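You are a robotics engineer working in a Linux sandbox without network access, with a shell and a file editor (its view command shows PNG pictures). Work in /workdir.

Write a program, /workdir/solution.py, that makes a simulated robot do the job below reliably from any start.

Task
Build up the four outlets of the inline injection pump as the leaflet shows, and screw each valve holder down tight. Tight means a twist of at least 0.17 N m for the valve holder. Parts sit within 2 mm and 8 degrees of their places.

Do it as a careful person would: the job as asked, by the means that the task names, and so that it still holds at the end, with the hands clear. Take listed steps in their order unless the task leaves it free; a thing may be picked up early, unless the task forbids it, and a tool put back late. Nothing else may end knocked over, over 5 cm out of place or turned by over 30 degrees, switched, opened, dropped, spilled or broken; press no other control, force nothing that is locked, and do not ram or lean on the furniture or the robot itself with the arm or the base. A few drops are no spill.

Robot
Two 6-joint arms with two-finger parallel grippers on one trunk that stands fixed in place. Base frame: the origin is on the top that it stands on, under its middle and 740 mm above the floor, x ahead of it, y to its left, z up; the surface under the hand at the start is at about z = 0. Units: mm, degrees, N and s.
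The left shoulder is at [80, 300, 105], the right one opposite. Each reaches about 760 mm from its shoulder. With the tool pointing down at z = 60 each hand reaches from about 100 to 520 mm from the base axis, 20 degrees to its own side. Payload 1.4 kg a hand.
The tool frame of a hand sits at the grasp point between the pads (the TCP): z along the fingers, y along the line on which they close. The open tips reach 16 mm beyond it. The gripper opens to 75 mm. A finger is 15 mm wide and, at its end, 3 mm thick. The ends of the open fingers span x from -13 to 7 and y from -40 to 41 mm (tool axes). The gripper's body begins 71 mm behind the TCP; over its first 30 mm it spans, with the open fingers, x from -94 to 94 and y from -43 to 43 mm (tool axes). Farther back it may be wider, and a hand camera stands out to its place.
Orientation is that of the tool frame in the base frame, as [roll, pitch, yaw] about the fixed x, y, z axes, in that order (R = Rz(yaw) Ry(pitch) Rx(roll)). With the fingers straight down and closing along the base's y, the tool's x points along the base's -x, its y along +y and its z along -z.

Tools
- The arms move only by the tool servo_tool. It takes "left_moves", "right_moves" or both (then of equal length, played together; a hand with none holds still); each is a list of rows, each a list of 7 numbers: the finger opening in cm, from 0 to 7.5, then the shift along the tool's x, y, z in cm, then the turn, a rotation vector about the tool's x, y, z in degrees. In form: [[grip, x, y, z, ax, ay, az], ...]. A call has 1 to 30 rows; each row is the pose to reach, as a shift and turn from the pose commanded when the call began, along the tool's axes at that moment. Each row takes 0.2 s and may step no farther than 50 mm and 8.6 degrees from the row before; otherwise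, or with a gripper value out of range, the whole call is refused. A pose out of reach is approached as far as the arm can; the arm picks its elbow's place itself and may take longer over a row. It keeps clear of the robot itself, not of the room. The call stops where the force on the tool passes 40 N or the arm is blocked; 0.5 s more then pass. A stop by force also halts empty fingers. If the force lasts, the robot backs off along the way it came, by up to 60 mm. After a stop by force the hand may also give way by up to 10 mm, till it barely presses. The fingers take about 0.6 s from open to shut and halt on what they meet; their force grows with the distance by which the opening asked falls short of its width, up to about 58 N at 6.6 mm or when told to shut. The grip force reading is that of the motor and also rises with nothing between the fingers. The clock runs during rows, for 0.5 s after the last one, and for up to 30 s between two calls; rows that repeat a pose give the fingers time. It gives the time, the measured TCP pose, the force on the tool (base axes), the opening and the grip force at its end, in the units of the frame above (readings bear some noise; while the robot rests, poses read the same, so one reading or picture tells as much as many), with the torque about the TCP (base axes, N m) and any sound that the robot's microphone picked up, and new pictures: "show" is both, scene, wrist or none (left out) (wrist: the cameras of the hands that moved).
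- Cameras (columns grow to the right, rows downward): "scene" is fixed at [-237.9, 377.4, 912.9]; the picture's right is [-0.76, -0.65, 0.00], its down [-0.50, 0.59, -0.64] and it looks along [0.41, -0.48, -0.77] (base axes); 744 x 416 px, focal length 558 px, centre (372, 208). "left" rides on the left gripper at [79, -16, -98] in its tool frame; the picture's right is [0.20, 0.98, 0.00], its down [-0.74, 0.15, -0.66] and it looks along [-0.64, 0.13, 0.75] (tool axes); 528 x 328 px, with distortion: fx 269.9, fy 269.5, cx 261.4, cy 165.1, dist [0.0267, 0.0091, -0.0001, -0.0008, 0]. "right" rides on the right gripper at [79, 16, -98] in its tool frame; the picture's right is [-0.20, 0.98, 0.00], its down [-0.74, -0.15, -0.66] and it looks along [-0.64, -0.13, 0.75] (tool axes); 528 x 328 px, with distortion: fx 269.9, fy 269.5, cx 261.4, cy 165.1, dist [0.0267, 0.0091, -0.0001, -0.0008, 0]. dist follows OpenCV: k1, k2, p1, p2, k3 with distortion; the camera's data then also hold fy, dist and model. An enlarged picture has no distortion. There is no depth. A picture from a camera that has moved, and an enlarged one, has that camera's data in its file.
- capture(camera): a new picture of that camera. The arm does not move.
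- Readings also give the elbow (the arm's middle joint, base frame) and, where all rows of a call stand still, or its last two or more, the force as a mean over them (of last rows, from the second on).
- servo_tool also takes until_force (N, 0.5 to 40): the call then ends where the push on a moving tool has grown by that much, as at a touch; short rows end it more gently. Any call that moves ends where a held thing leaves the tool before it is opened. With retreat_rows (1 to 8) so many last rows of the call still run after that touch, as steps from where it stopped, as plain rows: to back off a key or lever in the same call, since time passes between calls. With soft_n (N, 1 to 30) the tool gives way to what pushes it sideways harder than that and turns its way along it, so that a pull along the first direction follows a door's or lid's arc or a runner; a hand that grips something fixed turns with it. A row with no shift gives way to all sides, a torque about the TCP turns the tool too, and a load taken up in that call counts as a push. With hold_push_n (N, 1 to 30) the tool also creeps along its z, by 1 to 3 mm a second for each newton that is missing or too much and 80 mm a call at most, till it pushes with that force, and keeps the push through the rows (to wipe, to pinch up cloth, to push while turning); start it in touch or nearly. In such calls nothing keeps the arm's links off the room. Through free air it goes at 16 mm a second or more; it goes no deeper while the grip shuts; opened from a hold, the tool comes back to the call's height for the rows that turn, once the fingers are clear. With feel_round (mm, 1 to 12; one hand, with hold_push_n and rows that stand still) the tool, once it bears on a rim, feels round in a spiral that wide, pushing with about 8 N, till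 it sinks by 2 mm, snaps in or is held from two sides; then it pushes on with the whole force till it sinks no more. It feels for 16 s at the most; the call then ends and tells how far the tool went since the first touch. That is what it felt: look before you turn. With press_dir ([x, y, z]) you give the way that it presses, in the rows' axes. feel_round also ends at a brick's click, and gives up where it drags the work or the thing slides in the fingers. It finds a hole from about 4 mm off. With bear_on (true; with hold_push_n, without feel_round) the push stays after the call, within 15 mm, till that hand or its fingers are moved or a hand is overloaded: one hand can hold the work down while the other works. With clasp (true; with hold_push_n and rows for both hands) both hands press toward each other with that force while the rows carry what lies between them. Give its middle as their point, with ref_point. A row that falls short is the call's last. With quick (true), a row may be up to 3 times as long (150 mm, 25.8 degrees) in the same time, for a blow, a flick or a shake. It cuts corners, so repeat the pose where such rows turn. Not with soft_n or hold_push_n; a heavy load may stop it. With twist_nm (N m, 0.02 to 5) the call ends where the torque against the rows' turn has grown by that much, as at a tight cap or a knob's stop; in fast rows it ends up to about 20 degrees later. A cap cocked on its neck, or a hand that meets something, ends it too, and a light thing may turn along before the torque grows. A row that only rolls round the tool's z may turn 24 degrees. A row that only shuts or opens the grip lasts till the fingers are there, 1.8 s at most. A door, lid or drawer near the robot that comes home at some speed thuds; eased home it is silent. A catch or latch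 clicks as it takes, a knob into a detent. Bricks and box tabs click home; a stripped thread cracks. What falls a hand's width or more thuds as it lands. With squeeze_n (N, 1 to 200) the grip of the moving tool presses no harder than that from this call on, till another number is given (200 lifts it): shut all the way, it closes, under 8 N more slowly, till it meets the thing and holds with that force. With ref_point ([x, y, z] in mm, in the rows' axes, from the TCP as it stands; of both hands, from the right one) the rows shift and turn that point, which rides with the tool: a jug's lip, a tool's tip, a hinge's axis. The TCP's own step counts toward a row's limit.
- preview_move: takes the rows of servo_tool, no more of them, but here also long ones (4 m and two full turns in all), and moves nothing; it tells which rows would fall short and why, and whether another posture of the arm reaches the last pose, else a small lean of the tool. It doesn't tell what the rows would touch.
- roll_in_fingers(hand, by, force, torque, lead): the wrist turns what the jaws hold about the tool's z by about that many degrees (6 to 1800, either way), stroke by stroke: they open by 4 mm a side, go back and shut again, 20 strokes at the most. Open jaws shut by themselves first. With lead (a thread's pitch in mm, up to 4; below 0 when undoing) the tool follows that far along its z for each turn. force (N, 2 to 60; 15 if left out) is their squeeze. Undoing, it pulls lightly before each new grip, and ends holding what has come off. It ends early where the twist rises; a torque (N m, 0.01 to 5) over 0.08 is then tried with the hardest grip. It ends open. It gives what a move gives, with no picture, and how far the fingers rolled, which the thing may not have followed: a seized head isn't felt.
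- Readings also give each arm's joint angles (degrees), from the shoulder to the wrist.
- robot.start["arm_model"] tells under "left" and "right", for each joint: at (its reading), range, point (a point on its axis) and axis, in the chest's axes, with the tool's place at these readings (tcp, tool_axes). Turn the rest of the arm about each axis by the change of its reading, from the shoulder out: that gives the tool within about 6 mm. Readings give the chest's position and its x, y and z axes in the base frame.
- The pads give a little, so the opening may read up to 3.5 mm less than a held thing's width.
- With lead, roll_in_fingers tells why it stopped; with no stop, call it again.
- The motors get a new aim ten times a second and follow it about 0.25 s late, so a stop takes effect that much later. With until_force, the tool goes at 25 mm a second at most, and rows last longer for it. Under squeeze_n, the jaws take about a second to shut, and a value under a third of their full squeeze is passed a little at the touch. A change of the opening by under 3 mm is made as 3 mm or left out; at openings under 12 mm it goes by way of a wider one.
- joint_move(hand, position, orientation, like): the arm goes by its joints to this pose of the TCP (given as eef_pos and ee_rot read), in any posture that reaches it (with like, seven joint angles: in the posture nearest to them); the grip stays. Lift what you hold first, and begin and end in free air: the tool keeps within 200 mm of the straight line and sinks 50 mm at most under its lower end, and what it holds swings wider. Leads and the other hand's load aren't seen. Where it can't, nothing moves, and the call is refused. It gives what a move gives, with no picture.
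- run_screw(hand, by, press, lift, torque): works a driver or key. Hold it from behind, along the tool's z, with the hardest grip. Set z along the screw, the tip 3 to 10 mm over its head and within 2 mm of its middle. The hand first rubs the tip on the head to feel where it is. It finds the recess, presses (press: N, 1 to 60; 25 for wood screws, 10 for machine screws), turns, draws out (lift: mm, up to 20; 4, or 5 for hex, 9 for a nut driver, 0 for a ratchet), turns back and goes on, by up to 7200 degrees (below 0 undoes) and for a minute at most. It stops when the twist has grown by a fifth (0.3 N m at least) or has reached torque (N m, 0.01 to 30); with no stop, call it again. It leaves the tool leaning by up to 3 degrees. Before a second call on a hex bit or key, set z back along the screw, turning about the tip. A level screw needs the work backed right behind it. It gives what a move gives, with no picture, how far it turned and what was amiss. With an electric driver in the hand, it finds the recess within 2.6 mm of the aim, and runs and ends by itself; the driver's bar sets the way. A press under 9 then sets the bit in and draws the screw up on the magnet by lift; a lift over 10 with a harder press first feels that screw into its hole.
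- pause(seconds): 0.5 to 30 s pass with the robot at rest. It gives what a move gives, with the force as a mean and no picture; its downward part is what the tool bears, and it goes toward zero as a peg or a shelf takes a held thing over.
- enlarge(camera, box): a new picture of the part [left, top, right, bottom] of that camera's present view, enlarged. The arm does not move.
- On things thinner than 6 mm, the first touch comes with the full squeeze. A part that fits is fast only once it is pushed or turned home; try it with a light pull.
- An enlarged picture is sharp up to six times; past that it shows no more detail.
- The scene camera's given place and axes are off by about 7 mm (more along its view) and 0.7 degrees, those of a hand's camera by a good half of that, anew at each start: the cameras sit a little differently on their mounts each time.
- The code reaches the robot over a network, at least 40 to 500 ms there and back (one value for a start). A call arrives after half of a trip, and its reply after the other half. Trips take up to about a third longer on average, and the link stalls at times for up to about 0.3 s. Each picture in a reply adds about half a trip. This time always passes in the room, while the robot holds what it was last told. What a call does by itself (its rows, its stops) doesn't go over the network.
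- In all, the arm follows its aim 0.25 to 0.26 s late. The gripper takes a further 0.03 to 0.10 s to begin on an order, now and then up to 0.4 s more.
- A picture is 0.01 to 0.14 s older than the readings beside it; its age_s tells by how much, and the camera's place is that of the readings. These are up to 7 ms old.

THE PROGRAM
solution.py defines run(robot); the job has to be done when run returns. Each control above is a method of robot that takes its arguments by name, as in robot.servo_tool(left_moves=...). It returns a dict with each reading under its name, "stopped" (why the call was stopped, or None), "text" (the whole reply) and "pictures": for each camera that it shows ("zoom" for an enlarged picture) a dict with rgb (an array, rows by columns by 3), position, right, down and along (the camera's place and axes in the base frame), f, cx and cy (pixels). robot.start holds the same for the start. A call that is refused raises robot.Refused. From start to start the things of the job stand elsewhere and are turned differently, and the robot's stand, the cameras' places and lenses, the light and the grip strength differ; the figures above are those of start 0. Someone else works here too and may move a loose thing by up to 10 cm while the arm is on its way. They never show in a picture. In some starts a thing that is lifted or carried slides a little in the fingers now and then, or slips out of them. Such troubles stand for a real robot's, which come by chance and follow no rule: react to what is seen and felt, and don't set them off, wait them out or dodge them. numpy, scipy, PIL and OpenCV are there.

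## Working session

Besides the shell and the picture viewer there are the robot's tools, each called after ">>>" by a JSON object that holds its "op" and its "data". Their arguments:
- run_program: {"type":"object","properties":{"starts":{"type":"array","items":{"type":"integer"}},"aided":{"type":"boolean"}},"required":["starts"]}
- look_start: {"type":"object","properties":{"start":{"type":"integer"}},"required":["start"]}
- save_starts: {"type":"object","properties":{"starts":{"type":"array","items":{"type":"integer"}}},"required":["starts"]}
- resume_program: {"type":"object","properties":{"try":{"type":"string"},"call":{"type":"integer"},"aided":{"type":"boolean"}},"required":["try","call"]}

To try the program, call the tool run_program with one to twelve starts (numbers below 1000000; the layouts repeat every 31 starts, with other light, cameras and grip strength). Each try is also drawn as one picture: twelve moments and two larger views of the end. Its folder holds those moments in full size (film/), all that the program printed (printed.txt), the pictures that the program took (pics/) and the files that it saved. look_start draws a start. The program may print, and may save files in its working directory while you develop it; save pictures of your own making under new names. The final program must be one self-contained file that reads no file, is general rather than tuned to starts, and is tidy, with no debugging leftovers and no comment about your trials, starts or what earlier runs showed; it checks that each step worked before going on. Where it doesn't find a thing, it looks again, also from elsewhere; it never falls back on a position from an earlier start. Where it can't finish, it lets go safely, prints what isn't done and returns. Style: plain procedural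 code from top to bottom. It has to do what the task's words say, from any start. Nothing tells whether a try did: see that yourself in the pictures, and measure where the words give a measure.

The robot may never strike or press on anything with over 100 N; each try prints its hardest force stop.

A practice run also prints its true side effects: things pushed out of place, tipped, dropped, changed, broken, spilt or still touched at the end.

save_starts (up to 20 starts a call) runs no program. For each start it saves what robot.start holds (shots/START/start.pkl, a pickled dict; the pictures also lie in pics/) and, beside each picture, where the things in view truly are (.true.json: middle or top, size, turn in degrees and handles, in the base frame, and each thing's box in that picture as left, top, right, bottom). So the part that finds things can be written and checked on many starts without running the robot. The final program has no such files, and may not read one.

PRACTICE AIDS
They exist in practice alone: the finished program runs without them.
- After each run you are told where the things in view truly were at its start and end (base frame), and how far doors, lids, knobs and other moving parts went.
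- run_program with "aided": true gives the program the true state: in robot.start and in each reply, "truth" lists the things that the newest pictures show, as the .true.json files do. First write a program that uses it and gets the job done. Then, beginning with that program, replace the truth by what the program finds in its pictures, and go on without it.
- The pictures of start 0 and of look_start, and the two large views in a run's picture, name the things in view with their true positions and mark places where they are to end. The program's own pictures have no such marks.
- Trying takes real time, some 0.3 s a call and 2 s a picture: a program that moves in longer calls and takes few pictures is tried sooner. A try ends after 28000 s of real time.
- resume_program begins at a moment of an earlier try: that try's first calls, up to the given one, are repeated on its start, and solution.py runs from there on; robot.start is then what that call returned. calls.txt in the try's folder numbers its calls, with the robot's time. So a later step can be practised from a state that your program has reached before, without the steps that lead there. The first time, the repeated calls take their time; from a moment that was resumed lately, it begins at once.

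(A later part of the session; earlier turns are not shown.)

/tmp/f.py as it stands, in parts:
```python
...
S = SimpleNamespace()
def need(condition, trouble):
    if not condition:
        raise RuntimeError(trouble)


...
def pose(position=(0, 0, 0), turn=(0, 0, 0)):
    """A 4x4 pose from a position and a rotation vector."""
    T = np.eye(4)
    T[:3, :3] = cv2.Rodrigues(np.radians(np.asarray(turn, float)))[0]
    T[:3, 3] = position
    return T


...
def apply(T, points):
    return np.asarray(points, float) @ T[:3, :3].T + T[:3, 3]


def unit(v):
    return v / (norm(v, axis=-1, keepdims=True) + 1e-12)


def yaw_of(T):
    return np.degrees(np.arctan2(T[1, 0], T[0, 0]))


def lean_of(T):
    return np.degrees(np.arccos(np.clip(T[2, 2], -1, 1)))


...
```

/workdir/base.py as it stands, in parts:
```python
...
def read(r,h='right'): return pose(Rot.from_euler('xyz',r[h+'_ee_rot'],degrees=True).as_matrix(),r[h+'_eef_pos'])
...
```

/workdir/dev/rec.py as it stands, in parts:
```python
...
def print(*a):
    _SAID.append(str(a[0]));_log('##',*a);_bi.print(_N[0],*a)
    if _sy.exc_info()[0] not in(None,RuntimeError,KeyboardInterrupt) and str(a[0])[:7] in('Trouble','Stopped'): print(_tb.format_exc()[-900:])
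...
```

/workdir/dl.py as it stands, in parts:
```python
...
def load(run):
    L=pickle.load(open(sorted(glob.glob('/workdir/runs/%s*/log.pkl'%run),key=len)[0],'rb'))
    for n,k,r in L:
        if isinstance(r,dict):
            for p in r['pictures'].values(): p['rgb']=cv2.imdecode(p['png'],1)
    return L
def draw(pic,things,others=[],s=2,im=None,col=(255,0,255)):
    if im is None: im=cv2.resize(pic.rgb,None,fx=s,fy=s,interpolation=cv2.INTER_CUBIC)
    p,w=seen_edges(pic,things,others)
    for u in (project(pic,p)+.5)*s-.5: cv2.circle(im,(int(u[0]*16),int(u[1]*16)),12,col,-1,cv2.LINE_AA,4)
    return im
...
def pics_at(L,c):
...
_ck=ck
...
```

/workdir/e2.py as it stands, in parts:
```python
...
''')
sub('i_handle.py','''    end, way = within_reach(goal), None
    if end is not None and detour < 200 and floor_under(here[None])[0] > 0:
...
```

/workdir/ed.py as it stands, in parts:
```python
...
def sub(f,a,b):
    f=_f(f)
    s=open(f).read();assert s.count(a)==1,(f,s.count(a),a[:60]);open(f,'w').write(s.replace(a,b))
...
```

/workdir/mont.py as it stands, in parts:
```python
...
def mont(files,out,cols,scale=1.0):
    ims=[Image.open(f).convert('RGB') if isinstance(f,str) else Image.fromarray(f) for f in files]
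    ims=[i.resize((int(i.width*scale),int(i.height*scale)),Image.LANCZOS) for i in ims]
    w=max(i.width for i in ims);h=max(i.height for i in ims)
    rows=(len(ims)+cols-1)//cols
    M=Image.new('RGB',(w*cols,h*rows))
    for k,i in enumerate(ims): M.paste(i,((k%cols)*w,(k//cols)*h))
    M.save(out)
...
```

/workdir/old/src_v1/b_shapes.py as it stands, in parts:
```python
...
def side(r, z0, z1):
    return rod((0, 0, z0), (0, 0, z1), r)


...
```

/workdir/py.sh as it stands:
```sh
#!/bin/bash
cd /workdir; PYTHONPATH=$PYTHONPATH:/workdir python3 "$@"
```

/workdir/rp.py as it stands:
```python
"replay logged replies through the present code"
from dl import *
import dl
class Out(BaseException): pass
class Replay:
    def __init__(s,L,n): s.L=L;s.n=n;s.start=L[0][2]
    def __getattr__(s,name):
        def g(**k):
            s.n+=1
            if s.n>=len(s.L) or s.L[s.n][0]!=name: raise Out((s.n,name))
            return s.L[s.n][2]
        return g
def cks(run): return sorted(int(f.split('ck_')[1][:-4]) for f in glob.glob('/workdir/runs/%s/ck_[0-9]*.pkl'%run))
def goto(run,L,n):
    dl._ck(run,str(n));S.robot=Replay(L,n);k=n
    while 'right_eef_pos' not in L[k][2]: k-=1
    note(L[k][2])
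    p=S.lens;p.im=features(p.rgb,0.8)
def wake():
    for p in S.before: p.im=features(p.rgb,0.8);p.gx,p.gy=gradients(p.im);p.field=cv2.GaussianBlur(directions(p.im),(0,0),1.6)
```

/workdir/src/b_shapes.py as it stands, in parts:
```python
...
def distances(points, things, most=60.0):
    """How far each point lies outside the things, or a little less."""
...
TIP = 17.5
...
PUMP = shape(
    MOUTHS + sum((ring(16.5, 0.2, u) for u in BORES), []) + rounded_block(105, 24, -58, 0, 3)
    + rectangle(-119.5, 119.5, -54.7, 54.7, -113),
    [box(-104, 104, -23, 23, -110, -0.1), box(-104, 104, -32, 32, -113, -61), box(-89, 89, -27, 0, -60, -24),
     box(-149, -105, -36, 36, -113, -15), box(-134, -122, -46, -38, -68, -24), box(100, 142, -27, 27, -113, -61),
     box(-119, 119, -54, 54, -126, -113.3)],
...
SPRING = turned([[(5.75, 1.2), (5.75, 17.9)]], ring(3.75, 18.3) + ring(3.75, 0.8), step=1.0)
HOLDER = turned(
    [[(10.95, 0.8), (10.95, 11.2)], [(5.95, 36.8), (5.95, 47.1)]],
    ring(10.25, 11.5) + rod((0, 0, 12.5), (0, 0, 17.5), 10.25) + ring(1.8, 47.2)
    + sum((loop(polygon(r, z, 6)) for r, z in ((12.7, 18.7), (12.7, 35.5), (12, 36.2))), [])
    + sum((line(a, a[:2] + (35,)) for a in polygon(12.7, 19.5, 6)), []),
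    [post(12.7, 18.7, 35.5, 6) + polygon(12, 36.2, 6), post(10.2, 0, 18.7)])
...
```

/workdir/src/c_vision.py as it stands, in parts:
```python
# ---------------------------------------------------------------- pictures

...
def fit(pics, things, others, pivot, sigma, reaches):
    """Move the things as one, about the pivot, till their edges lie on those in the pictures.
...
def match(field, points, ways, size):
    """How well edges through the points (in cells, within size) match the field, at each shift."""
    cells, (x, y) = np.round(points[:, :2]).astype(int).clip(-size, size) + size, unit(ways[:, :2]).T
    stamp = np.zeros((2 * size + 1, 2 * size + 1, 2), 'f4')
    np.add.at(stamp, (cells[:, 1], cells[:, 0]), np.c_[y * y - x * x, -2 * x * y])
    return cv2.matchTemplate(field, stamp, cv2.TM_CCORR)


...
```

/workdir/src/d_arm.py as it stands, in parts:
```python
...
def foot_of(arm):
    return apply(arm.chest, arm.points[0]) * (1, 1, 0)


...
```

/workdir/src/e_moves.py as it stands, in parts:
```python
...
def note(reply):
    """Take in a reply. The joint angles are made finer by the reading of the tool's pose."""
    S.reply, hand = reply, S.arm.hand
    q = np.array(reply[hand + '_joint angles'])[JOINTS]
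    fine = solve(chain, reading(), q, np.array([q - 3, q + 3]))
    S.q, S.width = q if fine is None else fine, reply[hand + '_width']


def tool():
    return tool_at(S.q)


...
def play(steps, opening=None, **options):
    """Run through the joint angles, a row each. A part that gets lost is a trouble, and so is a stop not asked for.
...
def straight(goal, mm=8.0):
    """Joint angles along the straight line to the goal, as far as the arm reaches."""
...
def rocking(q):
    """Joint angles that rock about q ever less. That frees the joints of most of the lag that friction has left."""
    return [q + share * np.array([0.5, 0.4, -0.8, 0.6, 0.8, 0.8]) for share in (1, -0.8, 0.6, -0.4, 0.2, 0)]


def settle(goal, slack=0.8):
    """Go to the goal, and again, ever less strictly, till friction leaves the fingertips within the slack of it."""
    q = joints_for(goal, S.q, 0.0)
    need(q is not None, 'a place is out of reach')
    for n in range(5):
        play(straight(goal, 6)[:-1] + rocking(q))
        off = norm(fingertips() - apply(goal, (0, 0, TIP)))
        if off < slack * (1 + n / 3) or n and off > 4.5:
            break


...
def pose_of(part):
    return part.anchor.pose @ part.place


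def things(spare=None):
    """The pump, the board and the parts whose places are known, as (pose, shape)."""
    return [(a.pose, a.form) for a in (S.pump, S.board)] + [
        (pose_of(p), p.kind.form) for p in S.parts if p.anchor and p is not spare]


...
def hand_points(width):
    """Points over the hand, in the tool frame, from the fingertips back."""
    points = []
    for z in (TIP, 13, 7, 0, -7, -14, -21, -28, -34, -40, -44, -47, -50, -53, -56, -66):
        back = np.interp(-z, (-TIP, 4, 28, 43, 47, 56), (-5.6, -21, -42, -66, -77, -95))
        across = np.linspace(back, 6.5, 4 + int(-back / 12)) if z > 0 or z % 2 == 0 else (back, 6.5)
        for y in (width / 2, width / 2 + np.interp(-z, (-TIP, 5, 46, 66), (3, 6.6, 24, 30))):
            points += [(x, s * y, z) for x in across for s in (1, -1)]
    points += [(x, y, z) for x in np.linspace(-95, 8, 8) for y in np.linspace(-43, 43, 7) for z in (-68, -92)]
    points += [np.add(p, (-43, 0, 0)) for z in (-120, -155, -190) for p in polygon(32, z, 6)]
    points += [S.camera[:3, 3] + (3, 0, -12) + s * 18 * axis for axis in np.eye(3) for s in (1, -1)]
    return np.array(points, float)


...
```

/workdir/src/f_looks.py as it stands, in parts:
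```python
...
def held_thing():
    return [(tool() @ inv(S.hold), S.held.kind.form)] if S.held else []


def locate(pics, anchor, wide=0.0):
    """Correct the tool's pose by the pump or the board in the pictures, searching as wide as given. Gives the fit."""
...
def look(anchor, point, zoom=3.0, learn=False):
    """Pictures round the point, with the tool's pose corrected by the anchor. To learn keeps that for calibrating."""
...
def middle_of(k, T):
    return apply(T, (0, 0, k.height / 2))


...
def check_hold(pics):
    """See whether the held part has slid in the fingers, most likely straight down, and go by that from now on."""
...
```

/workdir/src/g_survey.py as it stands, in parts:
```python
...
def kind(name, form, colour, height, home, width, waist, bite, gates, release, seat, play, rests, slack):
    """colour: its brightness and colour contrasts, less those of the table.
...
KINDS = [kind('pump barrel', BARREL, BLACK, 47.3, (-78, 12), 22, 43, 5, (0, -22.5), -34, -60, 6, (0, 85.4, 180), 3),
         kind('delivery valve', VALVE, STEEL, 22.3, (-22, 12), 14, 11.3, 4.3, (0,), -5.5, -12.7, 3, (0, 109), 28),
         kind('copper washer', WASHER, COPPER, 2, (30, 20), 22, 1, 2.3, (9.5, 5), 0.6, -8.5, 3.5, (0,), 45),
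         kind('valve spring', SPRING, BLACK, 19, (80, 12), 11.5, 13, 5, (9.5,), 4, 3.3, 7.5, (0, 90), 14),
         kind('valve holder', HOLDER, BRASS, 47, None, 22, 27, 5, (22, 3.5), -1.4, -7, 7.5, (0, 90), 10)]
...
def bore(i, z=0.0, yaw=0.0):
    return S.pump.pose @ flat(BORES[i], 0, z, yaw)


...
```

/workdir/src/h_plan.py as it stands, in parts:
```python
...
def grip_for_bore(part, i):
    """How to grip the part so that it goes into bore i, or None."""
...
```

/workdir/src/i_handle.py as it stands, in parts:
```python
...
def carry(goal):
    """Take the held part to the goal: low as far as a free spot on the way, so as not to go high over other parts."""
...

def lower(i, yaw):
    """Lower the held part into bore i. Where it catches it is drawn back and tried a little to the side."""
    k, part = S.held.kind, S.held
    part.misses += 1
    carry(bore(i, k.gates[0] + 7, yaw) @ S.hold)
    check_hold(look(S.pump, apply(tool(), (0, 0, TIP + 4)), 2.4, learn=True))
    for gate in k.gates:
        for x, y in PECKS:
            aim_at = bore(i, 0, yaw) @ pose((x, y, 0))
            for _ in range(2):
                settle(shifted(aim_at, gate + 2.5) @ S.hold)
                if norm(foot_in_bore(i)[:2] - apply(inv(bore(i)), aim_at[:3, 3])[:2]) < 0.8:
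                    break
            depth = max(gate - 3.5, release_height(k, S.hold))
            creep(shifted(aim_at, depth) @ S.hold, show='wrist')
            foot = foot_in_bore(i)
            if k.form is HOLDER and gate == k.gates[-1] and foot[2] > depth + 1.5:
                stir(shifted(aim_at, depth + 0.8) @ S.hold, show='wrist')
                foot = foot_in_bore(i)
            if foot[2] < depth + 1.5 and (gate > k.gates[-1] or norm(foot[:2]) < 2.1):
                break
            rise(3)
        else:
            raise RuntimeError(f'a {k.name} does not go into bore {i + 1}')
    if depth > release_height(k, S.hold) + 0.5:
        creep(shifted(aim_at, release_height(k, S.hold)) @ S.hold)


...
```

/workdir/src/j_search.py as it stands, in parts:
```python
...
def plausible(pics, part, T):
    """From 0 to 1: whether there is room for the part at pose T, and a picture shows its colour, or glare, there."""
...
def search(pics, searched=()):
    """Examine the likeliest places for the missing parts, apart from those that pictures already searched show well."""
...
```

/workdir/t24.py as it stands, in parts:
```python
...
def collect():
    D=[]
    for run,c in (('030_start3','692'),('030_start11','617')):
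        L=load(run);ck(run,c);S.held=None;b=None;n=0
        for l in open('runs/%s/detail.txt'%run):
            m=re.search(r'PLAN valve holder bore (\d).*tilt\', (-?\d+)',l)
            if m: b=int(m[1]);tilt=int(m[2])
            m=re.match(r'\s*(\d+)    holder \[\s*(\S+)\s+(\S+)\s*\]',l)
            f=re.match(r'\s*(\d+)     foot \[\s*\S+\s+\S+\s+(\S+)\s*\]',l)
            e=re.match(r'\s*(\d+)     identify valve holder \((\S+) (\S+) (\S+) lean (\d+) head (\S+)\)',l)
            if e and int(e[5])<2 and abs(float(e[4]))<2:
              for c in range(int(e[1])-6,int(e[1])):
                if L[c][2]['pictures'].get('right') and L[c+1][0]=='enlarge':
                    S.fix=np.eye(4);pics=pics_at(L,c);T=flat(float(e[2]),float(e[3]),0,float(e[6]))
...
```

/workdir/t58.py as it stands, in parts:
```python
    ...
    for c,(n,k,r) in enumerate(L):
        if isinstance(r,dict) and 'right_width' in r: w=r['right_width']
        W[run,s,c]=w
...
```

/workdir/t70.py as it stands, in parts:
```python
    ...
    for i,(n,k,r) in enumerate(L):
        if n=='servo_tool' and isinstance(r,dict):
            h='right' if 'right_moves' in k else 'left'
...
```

```bash
cd /workdir; cat > t71.py <<'EOF'
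from rp import *
import sys
def spring_score(pics,spring):
    T=pose_of(spring)
    found=fit(pics,[(T,SPRING)],things(spring)+held_thing(),pose(middle_of(spring.kind,T)),(0.4,0.4,2,1,1,0.01),(3,2,1,0.6,0.4))
    return found.score,found.count,found.x,plausible(pics[1:],spring,found.motion@T)
ims=[]
for run in sys.argv[2:]:
    L=pickle.load(open('/workdir/runs/%s/log.pkl'%run,'rb'))
    C=cks(run);det=open('/workdir/runs/%s/detail.txt'%run).read().split('\n')
    for n,n2 in zip(C,C[1:]):
        if not any(l[:4].strip().isdigit() and n<=int(l[:4])<n2 and 'PLAN valve holder' in l for l in det): continue
        i=int([l for l in det if l[:4].strip().isdigit() and n<=int(l[:4])<n2 and 'PLAN valve holder' in l][-1].split('bore')[1].split()[0].replace('-','0'))
        dl._ck(run,str(n2));hold=S.hold;dl._ck(run,str(n))
        for c in range(n,n2):
            nm,k,r=L[c]
            if nm=='servo_tool' and r['pictures'] and L[c+1][0]=='enlarge' and r['right_width']<25 and r['right_eef_pos'][2]>150:
                for j in(c,c+1):
                    for p in L[j][2]['pictures'].values(): p['rgb']=cv2.imdecode(p['png'],1)
                S.fix=np.eye(4);S.held=[p for p in S.parts if p.kind.form is HOLDER and p.bore is None][0];S.held.anchor=None;S.hold=hold
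                pics=pics_at(L,c)
                if not locate(pics,S.pump).good: locate(pics,S.pump,4)
                sp=[p for p in S.parts if p.bore==i and p.kind.form is SPRING][0]
                s=spring_score(pics,sp)
                print(run,n,c,i,'foot',(inv(bore(i))@tool()@inv(S.hold))[:3,3].round(1),'score %.2f'%s[0],s[1],s[2].round(1),'pl %.2f'%s[3],flush=True)
                im=draw(pics[1],[(pose_of(sp),SPRING)],things(sp)+held_thing(),1);cv2.putText(im,'%s %d'%(run[-2:],c),(4,14),0,.5,(255,0,255),2);ims.append(im)
                break
mont(ims,'/tmp/m%s.png'%sys.argv[1],4,0.75)
EOF
(time (./py.sh t71.py 1 050_start35 050_start33 050_start34 050_start40 > /tmp/a.txt 2>&1 & ./py.sh t71.py 2 050_start41 050_start43 050_start44 050_start46 > /tmp/b.txt 2>&1; wait)) 2>&1 | grep real; cat /tmp/a.txt /tmp/b.txt
```

```text
real	0m7.197s
050_start35 719 747 3 foot [-0.1 -0.4 29.5] score 0.64 96 [-0.1 -0.3  0.2  0.7  1.2 -0. ] pl 1.00
050_start35 824 847 2 foot [-0.8  0.6 27.8] score 0.70 92 [-0.4 -0.5 -0.5  0.8  1.9 -0. ] pl 1.00
050_start35 917 937 1 foot [-0.5  0.6 28.6] score 0.69 84 [-0.2  0.3 -0.6  1.2  1.6  0. ] pl 0.96
050_start35 1002 1053 0 foot [-0.8 -0.3 21.7] score -0.22 10 [-0.1 -0.1  0.  -0.   0.1 -0. ] pl 0.38
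050_start33 730 758 3 foot [-0.3 -0.6 27.9] score 0.69 90 [-0.2 -0.6  0.3  0.7  1.8  0. ] pl 1.00
050_start33 831 856 2 foot [-0.4  0.3 29.5] score 0.58 96 [-0.1  0.2 -0.1  1.1  1.8 -0. ] pl 1.00
050_start33 931 950 1 foot [-0.1 -0.3 28.8] score 0.70 82 [-0.2 -0.  -0.6  0.3  1.  -0. ] pl 0.92
050_start33 1018 1040 0 foot [-0.2  0.5 28.9] score 0.62 86 [-0.5 -0.2 -0.1  1.   2.5 -0. ] pl 1.00
050_start34 795 834 3 foot [-0.4  0.1 28.9] score 0.57 110 [-0.1 -0.5  0.4 -0.6  2.4 -0. ] pl 1.00
050_start34 960 988 2 foot [ 0.2 -0.7 29.4] score 0.54 109 [ 0.  -0.7 -0.1  0.4  0.1  0. ] pl 1.00
050_start34 1123 1150 1 foot [-0.4 -0.3 30. ] score 0.52 124 [ 0.1 -0.1 -0.8 -1.   2.2 -0. ] pl 1.00
050_start34 1231 1258 0 foot [-0.7 -1.2 28. ] score 0.72 82 [ 0.1 -0.3 -0.2  0.2  0.2 -0. ] pl 1.00
050_start40 694 730 3 foot [-0.3 -0.9 27.5] score 0.67 80 [ 0.1  0.4 -0.4  0.6  1.5 -0. ] pl 1.00
050_start40 809 837 2 foot [ 0.5 -0.  29.4] score 0.50 114 [ 0.2  0.2 -0.   0.1 -0.4 -0. ] pl 1.00
050_start40 914 933 1 foot [ 0.6  0.2 28.7] score 0.62 92 [-0.3 -0.4 -0.2  1.1  2.4  0. ] pl 1.00
050_start40 1010 1033 0 foot [ 0.1 -0.4 29.5] score 0.46 108 [ 0.1 -0.3  0.5 -0.4  1.1 -0. ] pl 1.00
050_start41 692 727 3 foot [ 1.3 -0.8 30.1] score 0.55 104 [0.1 0.7 0.2 0.5 1.9 0. ] pl 1.00
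050_start41 808 832 2 foot [ 0.2  0.8 29.9] score 0.56 115 [-0.3 -0.4 -0.6  0.6  1.7 -0. ] pl 1.00
050_start41 922 944 1 foot [-0.3 -0.4 27.7] score 0.67 82 [-0.2 -0.3 -0.6  0.4  0.4 -0. ] pl 0.96
050_start41 1147 1169 0 foot [-0.1 -0.1 29. ] score 0.66 90 [-0.3  0.1 -0.2  0.8  3.2 -0. ] pl 1.00
050_start43 758 795 3 foot [ 0.2 -0.2 29.8] score 0.62 118 [ 0.2 -0.2 -0.2  0.6  0.4  0. ] pl 1.00
050_start43 879 901 2 foot [-0.6  0.5 28.5] score 0.68 92 [ 0.1  0.4  0.3  0.9  1.3 -0. ] pl 1.00
050_start43 984 1004 1 foot [-0.4 -0.  30.3] score 0.64 92 [-0.3  0.1 -0.2  1.8  1.7 -0. ] pl 1.00
050_start43 1084 1107 0 foot [-1.  -0.4 28.2] score 0.35 46 [-0.1 -0.  -1.2  0.2 -0.1 -0. ] pl 1.00
050_start44 677 708 3 foot [-0.5 -0.5 28.7] score 0.68 96 [-0.   0.5 -0.4  1.7  2.9  0. ] pl 1.00
050_start44 784 809 2 foot [ 0.  -0.2 29.4] score 0.62 90 [-0.4 -0.1  0.2  1.4  1.4 -0. ] pl 0.87
050_start44 876 897 1 foot [ 0.4 -0.8 29.1] score 0.62 84 [-0.7 -0.1  0.2  1.1  1.5  0. ] pl 0.89
050_start44 966 986 0 foot [ 0.1 -0.5 29.2] score 0.60 86 [-0.6 -0.1  0.1  1.   1.7 -0. ] pl 0.92
050_start46 871 904 3 foot [ 0.3 -0.4 28.1] score 0.55 134 [ 0.  -0.2 -0.3  0.1  2.3 -0. ] pl 1.00
050_start46 1028 1055 2 foot [-0.9 -0.2 28.7] score 0.60 111 [-0.3  0.1 -0.2  0.4  2.3  0. ] pl 1.00
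050_start46 1178 1199 1 foot [ 0.   0.2 29.1] score 0.60 117 [-0.3  0.1 -0.4  1.2  2.3 -0. ] pl 1.00
050_start46 1471 1495 0 foot [ 0.7  0.4 29.9] score 0.63 148 [ 0.4 -0.1  0.2  0.3  0.6 -0. ] pl 1.00
```

View /tmp/m1.png

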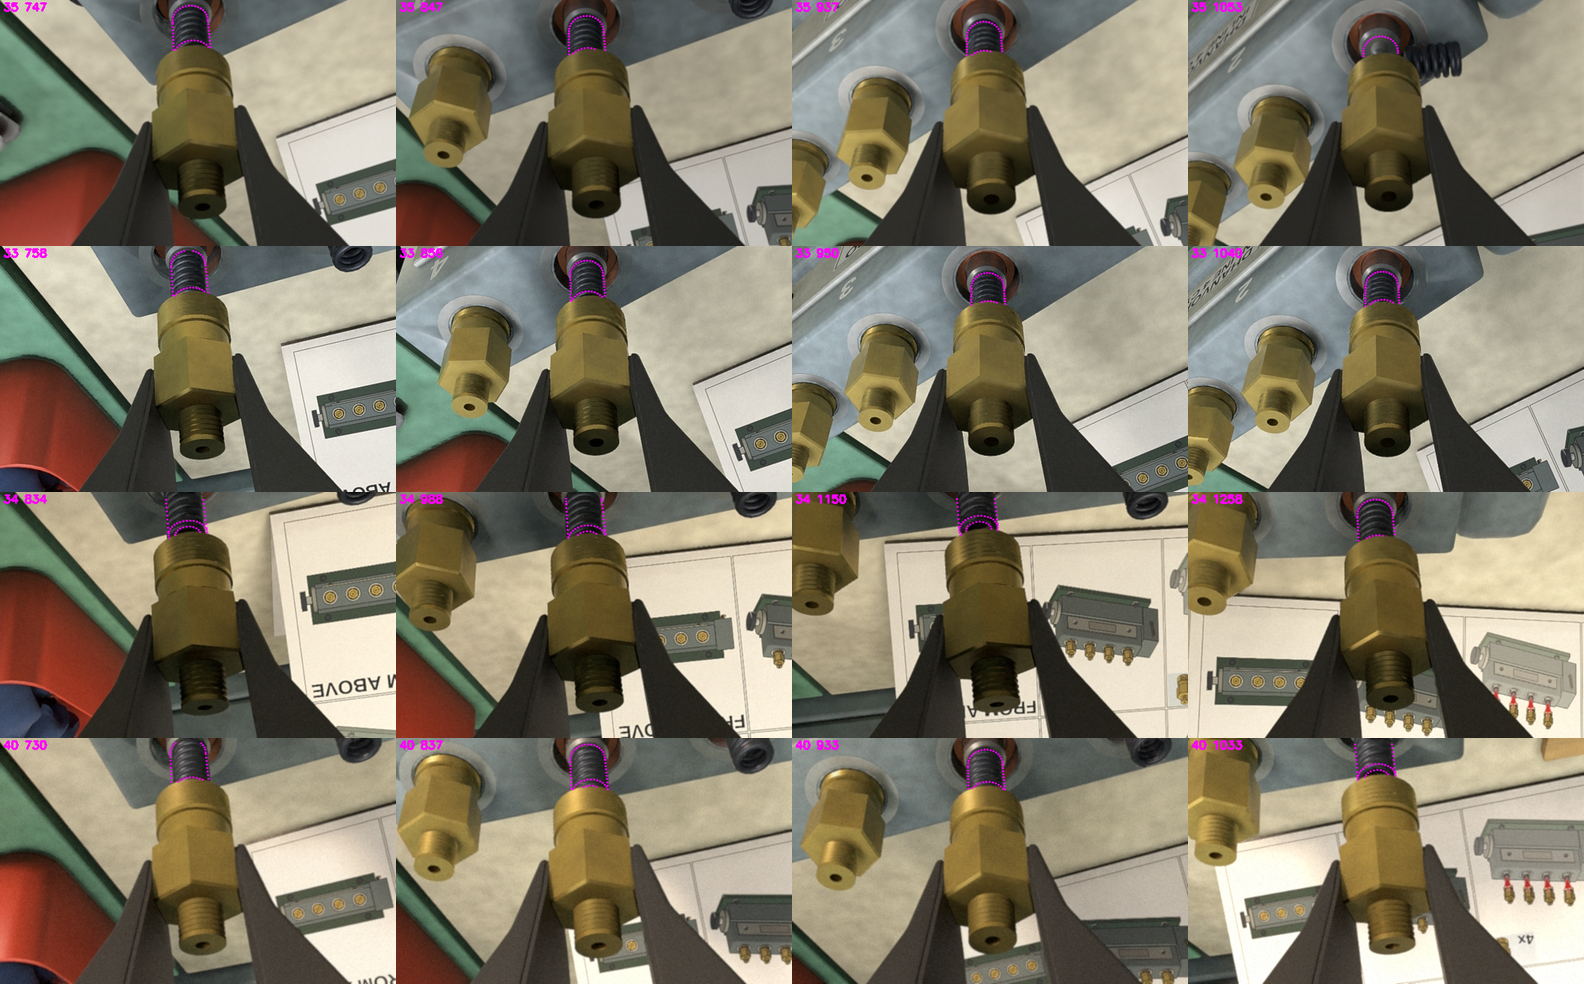

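```bash
cd /workdir; sed -n '/^ *7[12][0-9] /p;/^ *7[34][0-9] /p' runs/044_start5/detail.txt | cut -c1-170 | head -30; cat > t72.py <<'EOF'
from rp import *
for run,n,c in(('044_start5',None,729),('050_start35',1002,1013),('050_start35',1002,1045)):
    L=pickle.load(open('/workdir/runs/%s/log.pkl'%run,'rb'))
    n=max(x for x in cks(run) if x<c);dl._ck(run,str(n));S.fix=np.eye(4)
    k=c
    while 'right_eef_pos' not in L[k][2]: k-=1
    note(L[k][2]);T=tool();P=hand_points(33)
    d=distances(apply(T,P),things()[:2]+[t for t in things()[2:] if norm(t[0][:2,3]-T[:2,3])>15])
    print(run,c,T[:3,3].round(),lean_of(T),L[k][2]['right_force'],[(P[j].round().tolist(),d[j].round(1)) for j in d.argsort()[:3]])
    for TT,f in things():
        if f is PUMP or f is HOLDER or f is SPRING:
            c_=apply(inv(T)@TT,f.corners);dd=norm(c_-(S.camera[:3,3]+(3,0,-12)),axis=1)
            if dd.min()<75: print('   ',[n for n in('PUMP','HOLDER','SPRING') if globals()[n] is f],c_[dd.argmin()].round(),dd.min().round())
    g=np.stack(np.meshgrid(np.arange(30,130,4),np.arange(-30,70,4),np.arange(-160,-70,4)),-1).reshape(-1,3).astype(float)
    ins=g[distances(apply(T,g),things())<0.5];dd=norm(ins-(S.camera[:3,3]+(3,0,-12)),axis=1)
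    if len(ins): print('  nearest solid',ins[dd.argsort()[:3]],dd.min().round(),S.camera[:3,3].round())
EOF
./py.sh t72.py
```

```text
 724 PLAN valve holder bore 3 (111.5 -434.0 1.0 lean 0 head 2) ('tilt', 16, 'yaw', -120, 22) cpu 5.0
 728     watch [-0.3 -0.8 -1.4  0.1 -0.2 -1. ] 0.76 470 err [-12.6  -0.4 -44.9   0.1   0.1   0.1]
 736     watch [-0.8  0.6 -0.3  0.1  0.6  1.9] 0.28 474 err [-0.2  1.7 -1.7 -0.5  0.  -0.3]
 736 ## Trouble: a valve holder is not where it was.
 736 ck
 736 RECOVER [ 112. -437.   24.]
 738 ck
 738   examine [ 110. -434.   23.]
 747     identify valve holder (112.7 -432.9 -1.0 lean 0 head 1) 0.73 cpu 3.0
 747 ## examined [ 110. -434.   23.] ('valve holder', '(112.7 -432.9 -1.0 lean 0 head 1)', None)
 747 ck
044_start5 729 [ 111. -432.   44.] 163.76346092742838 [0.5, 0.1, 0.1] [([82.0, 18.0, -88.0], np.float64(5.8)), ([100.0, 18.0, -106.0], np.float64(10.3)), ([82.0, 36.0, -106.0], np.float64(13.0))]
    ['PUMP'] [ 94.  24. -96.] 17.0
  nearest solid [[ 94.  26. -96.]
 [ 86.  30. -92.]
 [ 94.  30. -96.]] 18.0 [ 79.  18. -94.]
050_start35 1013 [ 185. -555.   40.] 172.48285766628393 [-4.2, -3.1, 6.1] [([95.0, 16.0, -108.0], np.float64(9.5)), ([77.0, 16.0, -90.0], np.float64(12.1)), ([77.0, 34.0, -108.0], np.float64(12.1))]
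    ['PUMP'] [112.   8. -76.] 48.0
    ['SPRING'] [ 66.  56. -98.] 42.0
    ['SPRING'] [ 104.   34. -104.] 33.0
    ['HOLDER'] [  63.   49. -105.] 36.0
  nearest solid [[ 86.  26. -96.]
 [ 78.  30. -96.]
 [ 82.  30. -96.]] 18.0 [ 74.  16. -96.]
050_start35 1045 [ 183. -553.   36.] 172.32501127601475 [-8.3, -8.6, 29.3] [([95.0, 16.0, -108.0], np.float64(5.2)), ([77.0, 34.0, -108.0], np.float64(7.6)), ([77.0, 16.0, -90.0], np.float64(13.5))]
    ['PUMP'] [110.  10. -80.] 44.0
    ['SPRING'] [  63.   58. -103.] 44.0
    ['SPRING'] [ 102.   37. -108.] 33.0
    ['HOLDER'] [  61.   51. -110.] 38.0
  nearest solid [[  86.   26. -100.]
 [  78.   30. -100.]
 [  82.   30. -100.]] 15.0 [ 74.  16. -96.]
```

```bash
cd /workdir; cat > t73.py <<'EOF'
from rp import *
import sys
def box(a,b,f,d): return apply(S.camera,np.array([(x,y,z) for x in np.linspace(-a,a,5) for y in np.linspace(-b,b,5) for z in(f,-d)],float))
for run in sys.argv[1:]:
    L=pickle.load(open('/workdir/runs/%s/log.pkl'%run,'rb'));C=cks(run);out=[]
    for n,n2 in zip(C,C[1:]):
        if not any(L[c][0]=='servo_tool' and 'right_moves' in L[c][1] and L[c][2]['right_eef_pos'][2]<60 and L[c][2]['right_width']>30 for c in range(n+1,n2)) or n<600: continue
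        dl._ck(run,str(n));S.fix=np.eye(4)
        for c in range(n+1,n2):
            if L[c][0]=='servo_tool' and L[c][2]['right_eef_pos'][2]<60:
                note(L[c][2]);T=tool();P=box(21,21,0,23)
                d=distances(apply(T,P),things())
                if d.min()<6: out.append((c,round(d.min(),1),P[d.argmin()].round().astype(int).tolist(),round(norm(L[c][2]['right_force']))))
    print(run,[(o[0],float(o[1]),o[2],o[3]) for o in out[:14]],flush=True)
EOF
(time (./py.sh t73.py 044_start5 050_start35 050_start33 050_start34 050_start40 > /tmp/a.txt 2>&1 & ./py.sh t73.py 050_start41 050_start43 050_start44 050_start46 044_start0 044_start11 > /tmp/b.txt 2>&1; wait)) 2>&1 | grep real; cat /tmp/a.txt /tmp/b.txt; grep -n "" src/d_arm.py | sed -n 60,129p
```

```text
real	0m3.264s
044_start5 [(729, -11.4, [90, 41, -80], 1), (730, -13.3, [90, 41, -80], 14), (731, -13.5, [90, 41, -80], 17), (732, -13.5, [90, 41, -80], 20), (733, -13.3, [90, 41, -80], 22), (734, -13.5, [90, 41, -80], 29), (737, -13.4, [90, 41, -80], 24), (738, -6.4, [92, 31, -81], 2)]
050_start35 [(1012, -10.7, [85, 40, -82], 1), (1013, -12.4, [85, 40, -82], 8), (1014, -12.3, [85, 40, -82], 8), (1015, -12.2, [85, 40, -82], 8), (1016, -11.9, [85, 40, -82], 9), (1017, -11.9, [85, 40, -82], 12), (1020, -12.2, [85, 40, -82], 15), (1021, -12.3, [85, 40, -82], 12), (1022, -12.4, [85, 40, -82], 18), (1023, -12.2, [85, 40, -82], 16), (1024, -12.0, [85, 40, -82], 16), (1027, -11.9, [85, 40, -82], 23), (1028, -11.9, [85, 40, -82], 22), (1029, -12.0, [85, 40, -82], 22)]
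050_start33 [(749, 3.5, [75, 39, -101], 1), (750, 4.6, [75, 39, -101], 0), (753, 2.9, [75, 39, -101], 1), (755, 5.7, [83, 41, -94], 3), (1031, 5.7, [84, -2, -101], 1), (1034, 5.1, [84, -2, -101], 1)]
050_start34 []
050_start40 []
050_start41 [(822, -1.6, [85, 35, -73], 1), (823, -5.3, [99, 38, -90], 1), (824, -5.3, [99, 38, -90], 1), (827, -5.3, [99, 38, -90], 2), (829, -2.4, [85, 35, -73], 1), (1113, -2.8, [87, 25, -73], 1), (1114, -4.0, [99, 38, -90], 2), (1115, -5.1, [99, 38, -90], 1), (1116, -5.2, [99, 38, -90], 1), (1119, -5.9, [85, 35, -73], 1), (1120, -6.1, [102, 28, -90], 1), (1121, -6.3, [99, 38, -90], 2), (1122, -6.0, [102, 28, -90], 1), (1125, -6.0, [87, 25, -73], 0)]
050_start43 [(1095, 4.6, [103, 1, -92], 1), (1096, 3.5, [95, -1, -99], 1), (1097, 3.5, [95, -1, -99], 1), (1098, 2.9, [95, -1, -99], 0), (1101, 3.5, [95, -1, -99], 0), (1103, 4.9, [103, 1, -92], 2)]
050_start44 []
050_start46 []
044_start0 []
044_start11 []
60:            return q
61:        step = np.linalg.solve(J.T @ J + 1e-4 * np.eye(6), J.T @ error)
62:        new = np.clip(q + step * min(1, 30 / np.abs(step).max()), *limits)
63:        if norm(new - q) < 1e-4:
64:            break
65:        q = new
66:    return None
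67:
68:
69:def first_guess(goal):
70:    heading, side = bearing(goal[:3, 3]), np.sign(S.arm.axes[0, 2])
71:    return np.r_[side * heading, 15, 80, 60, 90, side * np.clip(wrap(heading - yaw_of(goal) + 180), -110, 110)]
72:
73:
74:def joints_for(goal, q=None, margin=1.0):
75:    """Joint angles that put the working tool truly at the goal, or None."""
76:    limits = S.arm.limits + [[margin], [-margin]]
77:    return solve(true_chain, inv(S.fix) @ goal, first_guess(goal) if q is None else q, limits)
78:
79:
80:def within_reach(goal, q=None):
81:    """Joint angles that bring the tool as near to the goal as they can. It rather leans than leaves its place."""
82:    def misfit(q):
83:        T = tool_at(q)
84:        return np.r_[(apply(T, (0, 0, TIP)) - apply(goal, (0, 0, TIP))) * (1, 1, 3), 0.5 * untwist(inv(goal) @ T)[3:]]
85:
86:    found, limits = joints_for(goal, q, 3.0), S.arm.limits + [[3], [-3]]
87:    if found is None:
88:        start = np.clip(first_guess(goal) if q is None else q, *limits)
89:        found = least_squares(misfit, start, bounds=limits, xtol=1e-4, ftol=1e-3, max_nfev=30).x
90:    return found
91:
92:
93:def foot_of(arm):
94:    return apply(arm.chest, arm.points[0]) * (1, 1, 0)
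95:
96:
97:def bearing(point):
98:    x, y, _ = point - foot_of(S.arm)
99:    return np.degrees(np.arctan2(y, x))
100:
101:
102:def calibrate():
103:    """Fit the calibration and the poses of pump and board to all sightings of them. At the start, the fingertips are
104:    taken to have been about where they were read."""
105:    n, table = len(EXPECTED), inv(S.pump.pose) @ S.table.pose
106:    anchors = list({id(s.anchor): s.anchor for s in S.sightings}.values())
107:    for tolerance in (3000, 1000, 300, 100, 40, 40, 40):
108:        H = np.diag(1 / np.square(np.r_[EXPECTED, np.tile([14, 14, 0.7, 5], len(anchors))]))
109:        pull = H @ np.r_[-S.cal, np.ravel([untwist(inv(a.pose) @ a.spotted)[[0, 1, 2, 5]] for a in anchors])]
110:        T, _, _, by_cal = true_chain(S.arm.zero)
111:        J = T[:2, :3] @ by_cal[:3]
112:        H[:n, :n] += J.T @ J
113:        pull[:n] += J.T @ (chain(S.arm.zero)[0] - T)[:2, 3]
114:        for s in S.sightings:
115:            T, _, _, by_cal = true_chain(s.q)
116:            k = n + 4 * [a is s.anchor for a in anchors].index(True)
117:            J = np.zeros((6, len(H)))
118:            J[:, :n], J[:, k:k + 4] = by_cal, -adjoint(inv(s.tool))[:, (0, 1, 2, 5)]
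119:            error = untwist(inv(T) @ s.anchor.pose @ s.tool)
120:            W = s.weight / (1 + error @ s.weight @ error / tolerance)
121:            H += J.T @ W @ J
122:            pull += J.T @ W @ error
123:        x = np.linalg.solve(H, pull)
124:        S.cal = S.cal + x[:n]
125:        for a, d in zip(anchors, x[n:].reshape(-1, 4)):
126:            a.pose = a.pose @ flat(*d)
127:    S.fix, S.table.pose = np.eye(4), S.pump.pose @ table
128:
129:
```

```bash
cd /workdir; cat > t74.py <<'EOF'
import glob,re,numpy as np
for f in sorted(glob.glob('/workdir/runs/044_*/detail.txt')+glob.glob('/workdir/runs/050_*/detail.txt')):
    kind=None;out=[];tilts=[]
    for l in open(f):
        if 'PLAN' in l:
            kind='holder' in l
            if kind and 'tilt' in l: tilts.append(int(re.search(r"'tilt', (-?\d+)",l).group(1)))
        m=re.match(r'\s*(\d+)\s+foot \[(.*?)\] held .*\[(.*?)\] [\d.]+$',l.strip('\n'))
        if m and kind:
            p=np.array(m.group(2).split(),float);F=np.linalg.norm(np.array(m.group(3).split(','),float))
            if np.hypot(*p[:2])>2.3 or F>8: out.append((int(m.group(1)),p.tolist(),round(F)))
    print(f.split('/')[3],tilts,out[:8])
EOF
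python3 t74.py; sed -i 's/^def box.*/def box(a,b,f,d): return S.camera[:3,3]+(3,0,-12)+20*unit(np.array(list(itertools.product((-1,0,1),repeat=3)),float))/' t73.py; ./py.sh t73.py 044_start5 050_start35 050_start33 050_start41 050_start43; grep -n -A3 "^def unit" src/a_geometry.py
```

```text
044_start0 [12, 16, 8, -16, 8] []
044_start1 [16, 16, 30, 0, 12] []
044_start11 [20, 20, -25, 12, 0, 12] []
044_start14 [20, 8, 8, 4] [(780, [0.8, 2.2, 12.1], 8), (784, [0.8, 2.4, 10.9], 16), (786, [1.2, 2.9, 9.6], 22), (788, [0.0, -0.1, -1.0], 23)]
044_start5 [16, 16, 12, 30, 16] [(1175, [1.8, 2.1, 3.7], 11)]
044_start6 [16, 12, 12, 8, -85, 55] []
044_start7 [20, 25, 30, 12] []
044_start8 [16, 12, 25, 8] []
050_start33 [20, 12, 8, 8] []
050_start34 [25, 20, 25, 16] [(1275, [0.7, 1.9, 3.3], 10), (1277, [1.1, 1.9, 3.2], 8)]
050_start35 [16, 12, 8, 8] [(1073, [1.2, -5.6, 6.1], 2), (1079, [1.1, -5.9, 5.8], 2), (1081, [1.2, -6.3, 5.5], 11), (1083, [1.5, -6.7, 4.9], 18), (1088, [1.4, -6.6, 4.9], 7), (1092, [0.8, -5.4, 6.3], 10), (1094, [1.3, -7.0, 4.1], 17), (1096, [1.2, -7.1, 4.1], 23)]
050_start40 [20, 16, 12, 25] []
050_start41 [20, 12, 12, 12, -42, 12] [(856, [0.7, -2.0, 6.5], 16), (858, [0.3, 0.6, -1.4], 9)]
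050_start43 [16, 12, 8, 8] []
050_start44 [16, 8, 8, 8] []
050_start46 [36, 20, 16, 16, 130, 55] [(1218, [-2.3, 0.6, 3.8], 11)]
044_start5 [(729, -1.3, [93, 29, -95], 1), (730, -3.5, [93, 29, -95], 14), (731, -3.0, [93, 29, -95], 17), (732, -3.3, [93, 29, -95], 20), (733, -2.8, [93, 29, -95], 22), (734, -2.9, [93, 29, -95], 29), (737, -3.1, [93, 29, -95], 24), (738, 3.6, [96, 18, -92], 2)]
050_start35 [(1012, 0.8, [77, 30, -94], 1), (1013, -0.9, [88, 28, -96], 8), (1014, -1.0, [88, 28, -96], 8), (1015, -1.1, [88, 28, -96], 8), (1016, -1.4, [88, 28, -96], 9), (1017, -1.2, [88, 28, -96], 12), (1020, -1.7, [88, 28, -96], 15), (1021, -1.7, [88, 28, -96], 12), (1022, -2.1, [88, 28, -96], 18), (1023, -2.0, [88, 28, -96], 16), (1024, -2.0, [88, 28, -96], 16), (1027, -2.3, [88, 28, -96], 23), (1028, -2.3, [88, 28, -96], 22), (1029, -2.3, [88, 28, -96], 22)]
050_start33 [(749, 4.1, [71, 30, -101], 1), (750, 4.9, [71, 30, -101], 0), (753, 3.2, [71, 30, -101], 1)]
050_start41 [(823, 4.8, [91, 25, -98], 1), (824, 4.8, [91, 25, -98], 1), (827, 4.7, [91, 25, -98], 2), (1113, 5.7, [88, 23, -87], 1), (1114, -1.6, [88, 23, -87], 2), (1115, -1.1, [88, 23, -87], 1), (1116, -1.1, [88, 23, -87], 1), (1119, 1.0, [88, 23, -87], 1), (1120, 1.9, [88, 23, -87], 1), (1121, -0.0, [88, 23, -87], 2), (1122, 1.3, [88, 23, -87], 1), (1125, 1.3, [91, 11, -84], 0), (1128, 1.2, [91, 11, -84], 1), (1130, 3.3, [77, 31, -98], 2)]
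050_start43 []
55:def unit(v):
56-    return v / (norm(v, axis=-1, keepdims=True) + 1e-12)
57-
58-
```

```bash
cd /workdir; cat > e_tmp.py <<'EOF'
from ed import *
sub('e_moves',"""    points += [S.camera[:3, 3] + (3, 0, -12) + s * 18 * axis for axis in np.eye(3) for s in (1, -1)]
""","""    points += [S.camera[:3, 3] + (3, 0, -12) + 20 * unit(np.array(v)) for v in itertools.product((-1, 0, 1), repeat=3)]
""")
sub('e_moves',"""        play(straight(goal, 6)[:-1] + rocking(q))
""","""        play(straight(goal, 6)[:-1] + rocking(q))
        if not S.held and norm(S.reply[S.arm.hand + '_force']) > 14:
            S.barred.append(S.q)
            raise RuntimeError('the hand bears on something')
""")
sub('i_handle','''def lower(i, yaw):
    """Lower the held part into bore i. Where it catches it is drawn back and tried a little to the side."""
    k, part = S.held.kind, S.held
    part.misses += 1
    carry(bore(i, k.gates[0] + 7, yaw) @ S.hold)
    check_hold(look(S.pump, apply(tool(), (0, 0, TIP + 4)), 2.4, learn=True))
''','''def spring_is_gone(pics, i):
    """Whether the pictures show, past the held holder, that the spring no longer stands in bore i."""
    spring = next(p for p in S.parts if p.bore == i and p.kind.form is SPRING)
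    T = pose_of(spring)
    found = fit(pics, [(T, SPRING)], things(spring) + held_thing(), pose(middle_of(spring.kind, T)),
                (0.4, 0.4, 2, 1, 1, 0.01), (3, 2, 1, 0.6, 0.4))
    return found.count > 40 and found.score * plausible(pics[1:], spring, found.motion @ T) < 0.15


def lower(i, yaw):
    """Lower the held part into bore i. Where it catches it is drawn back and tried a little to the side.

    A holder has one go only: after any trouble it is set aside, so that its spring can be looked at again.
    """
    k, part, is_holder = S.held.kind, S.held, S.held.kind.form is HOLDER
    part.misses += 2 if is_holder else 1
    carry(bore(i, k.gates[0] + 7, yaw) @ S.hold)
    pics = look(S.pump, apply(tool(), (0, 0, TIP + 4)), 2.4, learn=True)
    check_hold(pics)
    need(not (is_holder and spring_is_gone(pics, i)), f'the spring is gone from bore {i + 1}')
''')
sub('i_handle',"""            if k.form is HOLDER and gate == k.gates[-1] and foot[2] > depth + 1.5:
""","""            need(not is_holder or norm(foot[:2]) < 4.5, f'something is in the way in bore {i + 1}')
            if is_holder and gate == k.gates[-1] and foot[2] > depth + 1.5:
""")
EOF
cat ed.py | head -12; python3 e_tmp.py && awk 'length>120{print FILENAME": "FNR}' src/*.py; cat > t75.py <<'EOF'
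from rp import *
import sys
dl.allowed=lambda way:True
dl.narrow=lambda o:None
def tilt(h): return round(np.degrees(np.arctan2(h[0,2],-h[2,2])))
for job in sys.argv[1:]:
    run,*ns=job.split(':')
    L=pickle.load(open('/workdir/runs/%s/log.pkl'%run,'rb'));det=open('/workdir/runs/%s/detail.txt'%run).read().split('\n')
    for n in map(int,ns):
        dl._ck(run,str(n));k=n
        while 'right_eef_pos' not in L[k][2]: k-=1
        note(L[k][2]);S.fix=np.eye(4);t=time.time()
        stage,_,i=min((sum(p.bore==i for p in S.parts),-norm(bore(i)[:2,3]-S.board.pose[:2,3]),i) for i in range(4))
        free=sorted([p for p in S.parts if p.kind is KINDS[stage] and p.anchor and p.bore is None],key=lambda p:norm(pose_of(p)[:3,3]-foot_of(S.arm)))
        g=dl.grip_for_bore(free[0],i)
        print(run,n,i,pose_of(free[0])[:3,3].round(),g and (tilt(g[1]),round(yaw_of(g[0]))),'%.0fs'%(time.time()-t),'| was',[l[l.find("('tilt"):] for l in det if 'PLAN' in l and n<=int(l[:4])][:1],flush=True)
EOF
(timeout 50 ./py.sh t75.py 050_start35:1002:917:719 050_start33:730:1018 044_start5:$(ls runs/044_start5 | grep -o 'ck_7[0-2][0-9]' | head -1 | cut -c4-) > /tmp/a.txt 2>&1 & timeout 50 ./py.sh t75.py 050_start41:808:692 050_start43:1084:758 050_start44:966 050_start34:795 > /tmp/b.txt 2>&1; wait); cat /tmp/a.txt /tmp/b.txt
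```

```text
def _f(f): return f if '/' in f else '/workdir/src/'+f+('' if f.endswith('.py') else '.py')
def sub(f,a,b):
    f=_f(f)
    s=open(f).read();assert s.count(a)==1,(f,s.count(a),a[:60]);open(f,'w').write(s.replace(a,b))
def redo(f,name,new):
    "replace the top-level function name by new text ('' removes it)"
    import re
    f=_f(f)
    s=open(f).read();m=re.search(r'^(@[^\n]*\n)?def %s\(.*?(?=^\S|\Z)'%name,s,re.S|re.M);assert m,name
    open(f,'w').write(s[:m.start()]+(new.strip('\n')+'\n\n\n' if new else '')+s[m.end():])
050_start35 1002 0 [ 182. -557.    0.] (25, 0) 3s | was ["('tilt', 8, 'yaw', -120, 22) cpu 2.0"]
050_start35 917 1 [ 162. -511.    0.] (8, -120) 1s | was ["('tilt', 8, 'yaw', -120, 22) cpu 1.2"]
050_start35 719 3 [ 157. -461.   -0.] (16, -120) 2s | was ["('tilt', 16, 'yaw', -120, 22) cpu 2.2"]
050_start33 730 3 [ 177. -469.    0.] (25, 0) 3s | was ["('tilt', 20, 'yaw', -120, 22) cpu 2.4"]
050_start33 1018 0 [ 184. -650.    0.] (8, 180) 2s | was ["('tilt', 8, 'yaw', 180, 22) cpu 1.5"]
Traceback (most recent call last):
  File "/workdir/t75.py", line 9, in <module>
    for n in map(int,ns):
             ~~~^^^^^^^^
ValueError: invalid literal for int() with base 10: ''
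050_start41 808 2 [ 183. -523.    0.] (30, 0) 3s | was ["('tilt', 12, 'yaw', -120, 22) cpu 2.9"]
050_start41 692 3 [ 162. -473.    0.] (20, -60) 3s | was ["('tilt', 20, 'yaw', -60, 22) cpu 2.8"]
050_start43 1084 0 [ 156. -649.    1.] (12, 0) 2s | was ["('tilt', 8, 'yaw', 180, 22) cpu 1.4"]
050_start43 758 3 [ 173. -436.    0.] (16, -120) 3s | was ["('tilt', 16, 'yaw', -120, 22) cpu 3.5"]
050_start44 966 0 [ 121. -608.    0.] (8, -120) 1s | was ["('tilt', 8, 'yaw', -120, 22) cpu 1.4"]
050_start34 795 3 [ 133. -453.    0.] (25, -120) 4s | was ["('tilt', 25, 'yaw', -120, 22) cpu 4.7"]
```

```bash
cd /workdir; sed -i "s/s=spring_score(pics,sp)/s=spring_score(pics,sp);print(dl.spring_is_gone(pics,i),end=' ')/" t71.py; ./py.sh t71.py 1 050_start43 | cut -c1-90; cp -r src old/src_052; cat src/*.py > solution.py; python3 -c "import solution; print(solution.run)"; wc -l solution.py; head -30 solution.py; grep -n "open(\|pickle\|truth" solution.py
```

```text
False 050_start43 758 795 3 foot [ 0.2 -0.2 29.8] score 0.62 118 [ 0.2 -0.2 -0.2  0.6  0.4
False 050_start43 879 901 2 foot [-0.6  0.5 28.5] score 0.68 92 [ 0.1  0.4  0.3  0.9  1.3 
False 050_start43 984 1004 1 foot [-0.4 -0.  30.3] score 0.64 92 [-0.3  0.1 -0.2  1.8  1.7
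False 050_start43 1084 1107 0 foot [-1.  -0.4 28.2] score 0.35 46 [-0.1 -0.  -1.2  0.2 -0.
<function run at 0x7fc443fb0cc0>
2131 solution.py
"""Build up the four outlets of the inline injection pump.

The scene camera finds the pump, the parts board and the leaflets. The hand camera fits edge models of them to
calibrate the arm, and to line up each part with its bore. Units are mm, degrees and N.
"""
import functools
import itertools
from types import SimpleNamespace

import cv2
import numpy as np
from numpy.linalg import inv, norm
from scipy.optimize import least_squares
from scipy.spatial import ConvexHull
from scipy.spatial.transform import Rotation

S = SimpleNamespace()


def need(condition, trouble):
    if not condition:
        raise RuntimeError(trouble)


# ---------------------------------------------------------------- poses

def pose(position=(0, 0, 0), turn=(0, 0, 0)):
    """A 4x4 pose from a position and a rotation vector."""
    T = np.eye(4)
    T[:3, :3] = cv2.Rodrigues(np.radians(np.asarray(turn, float)))[0]
```

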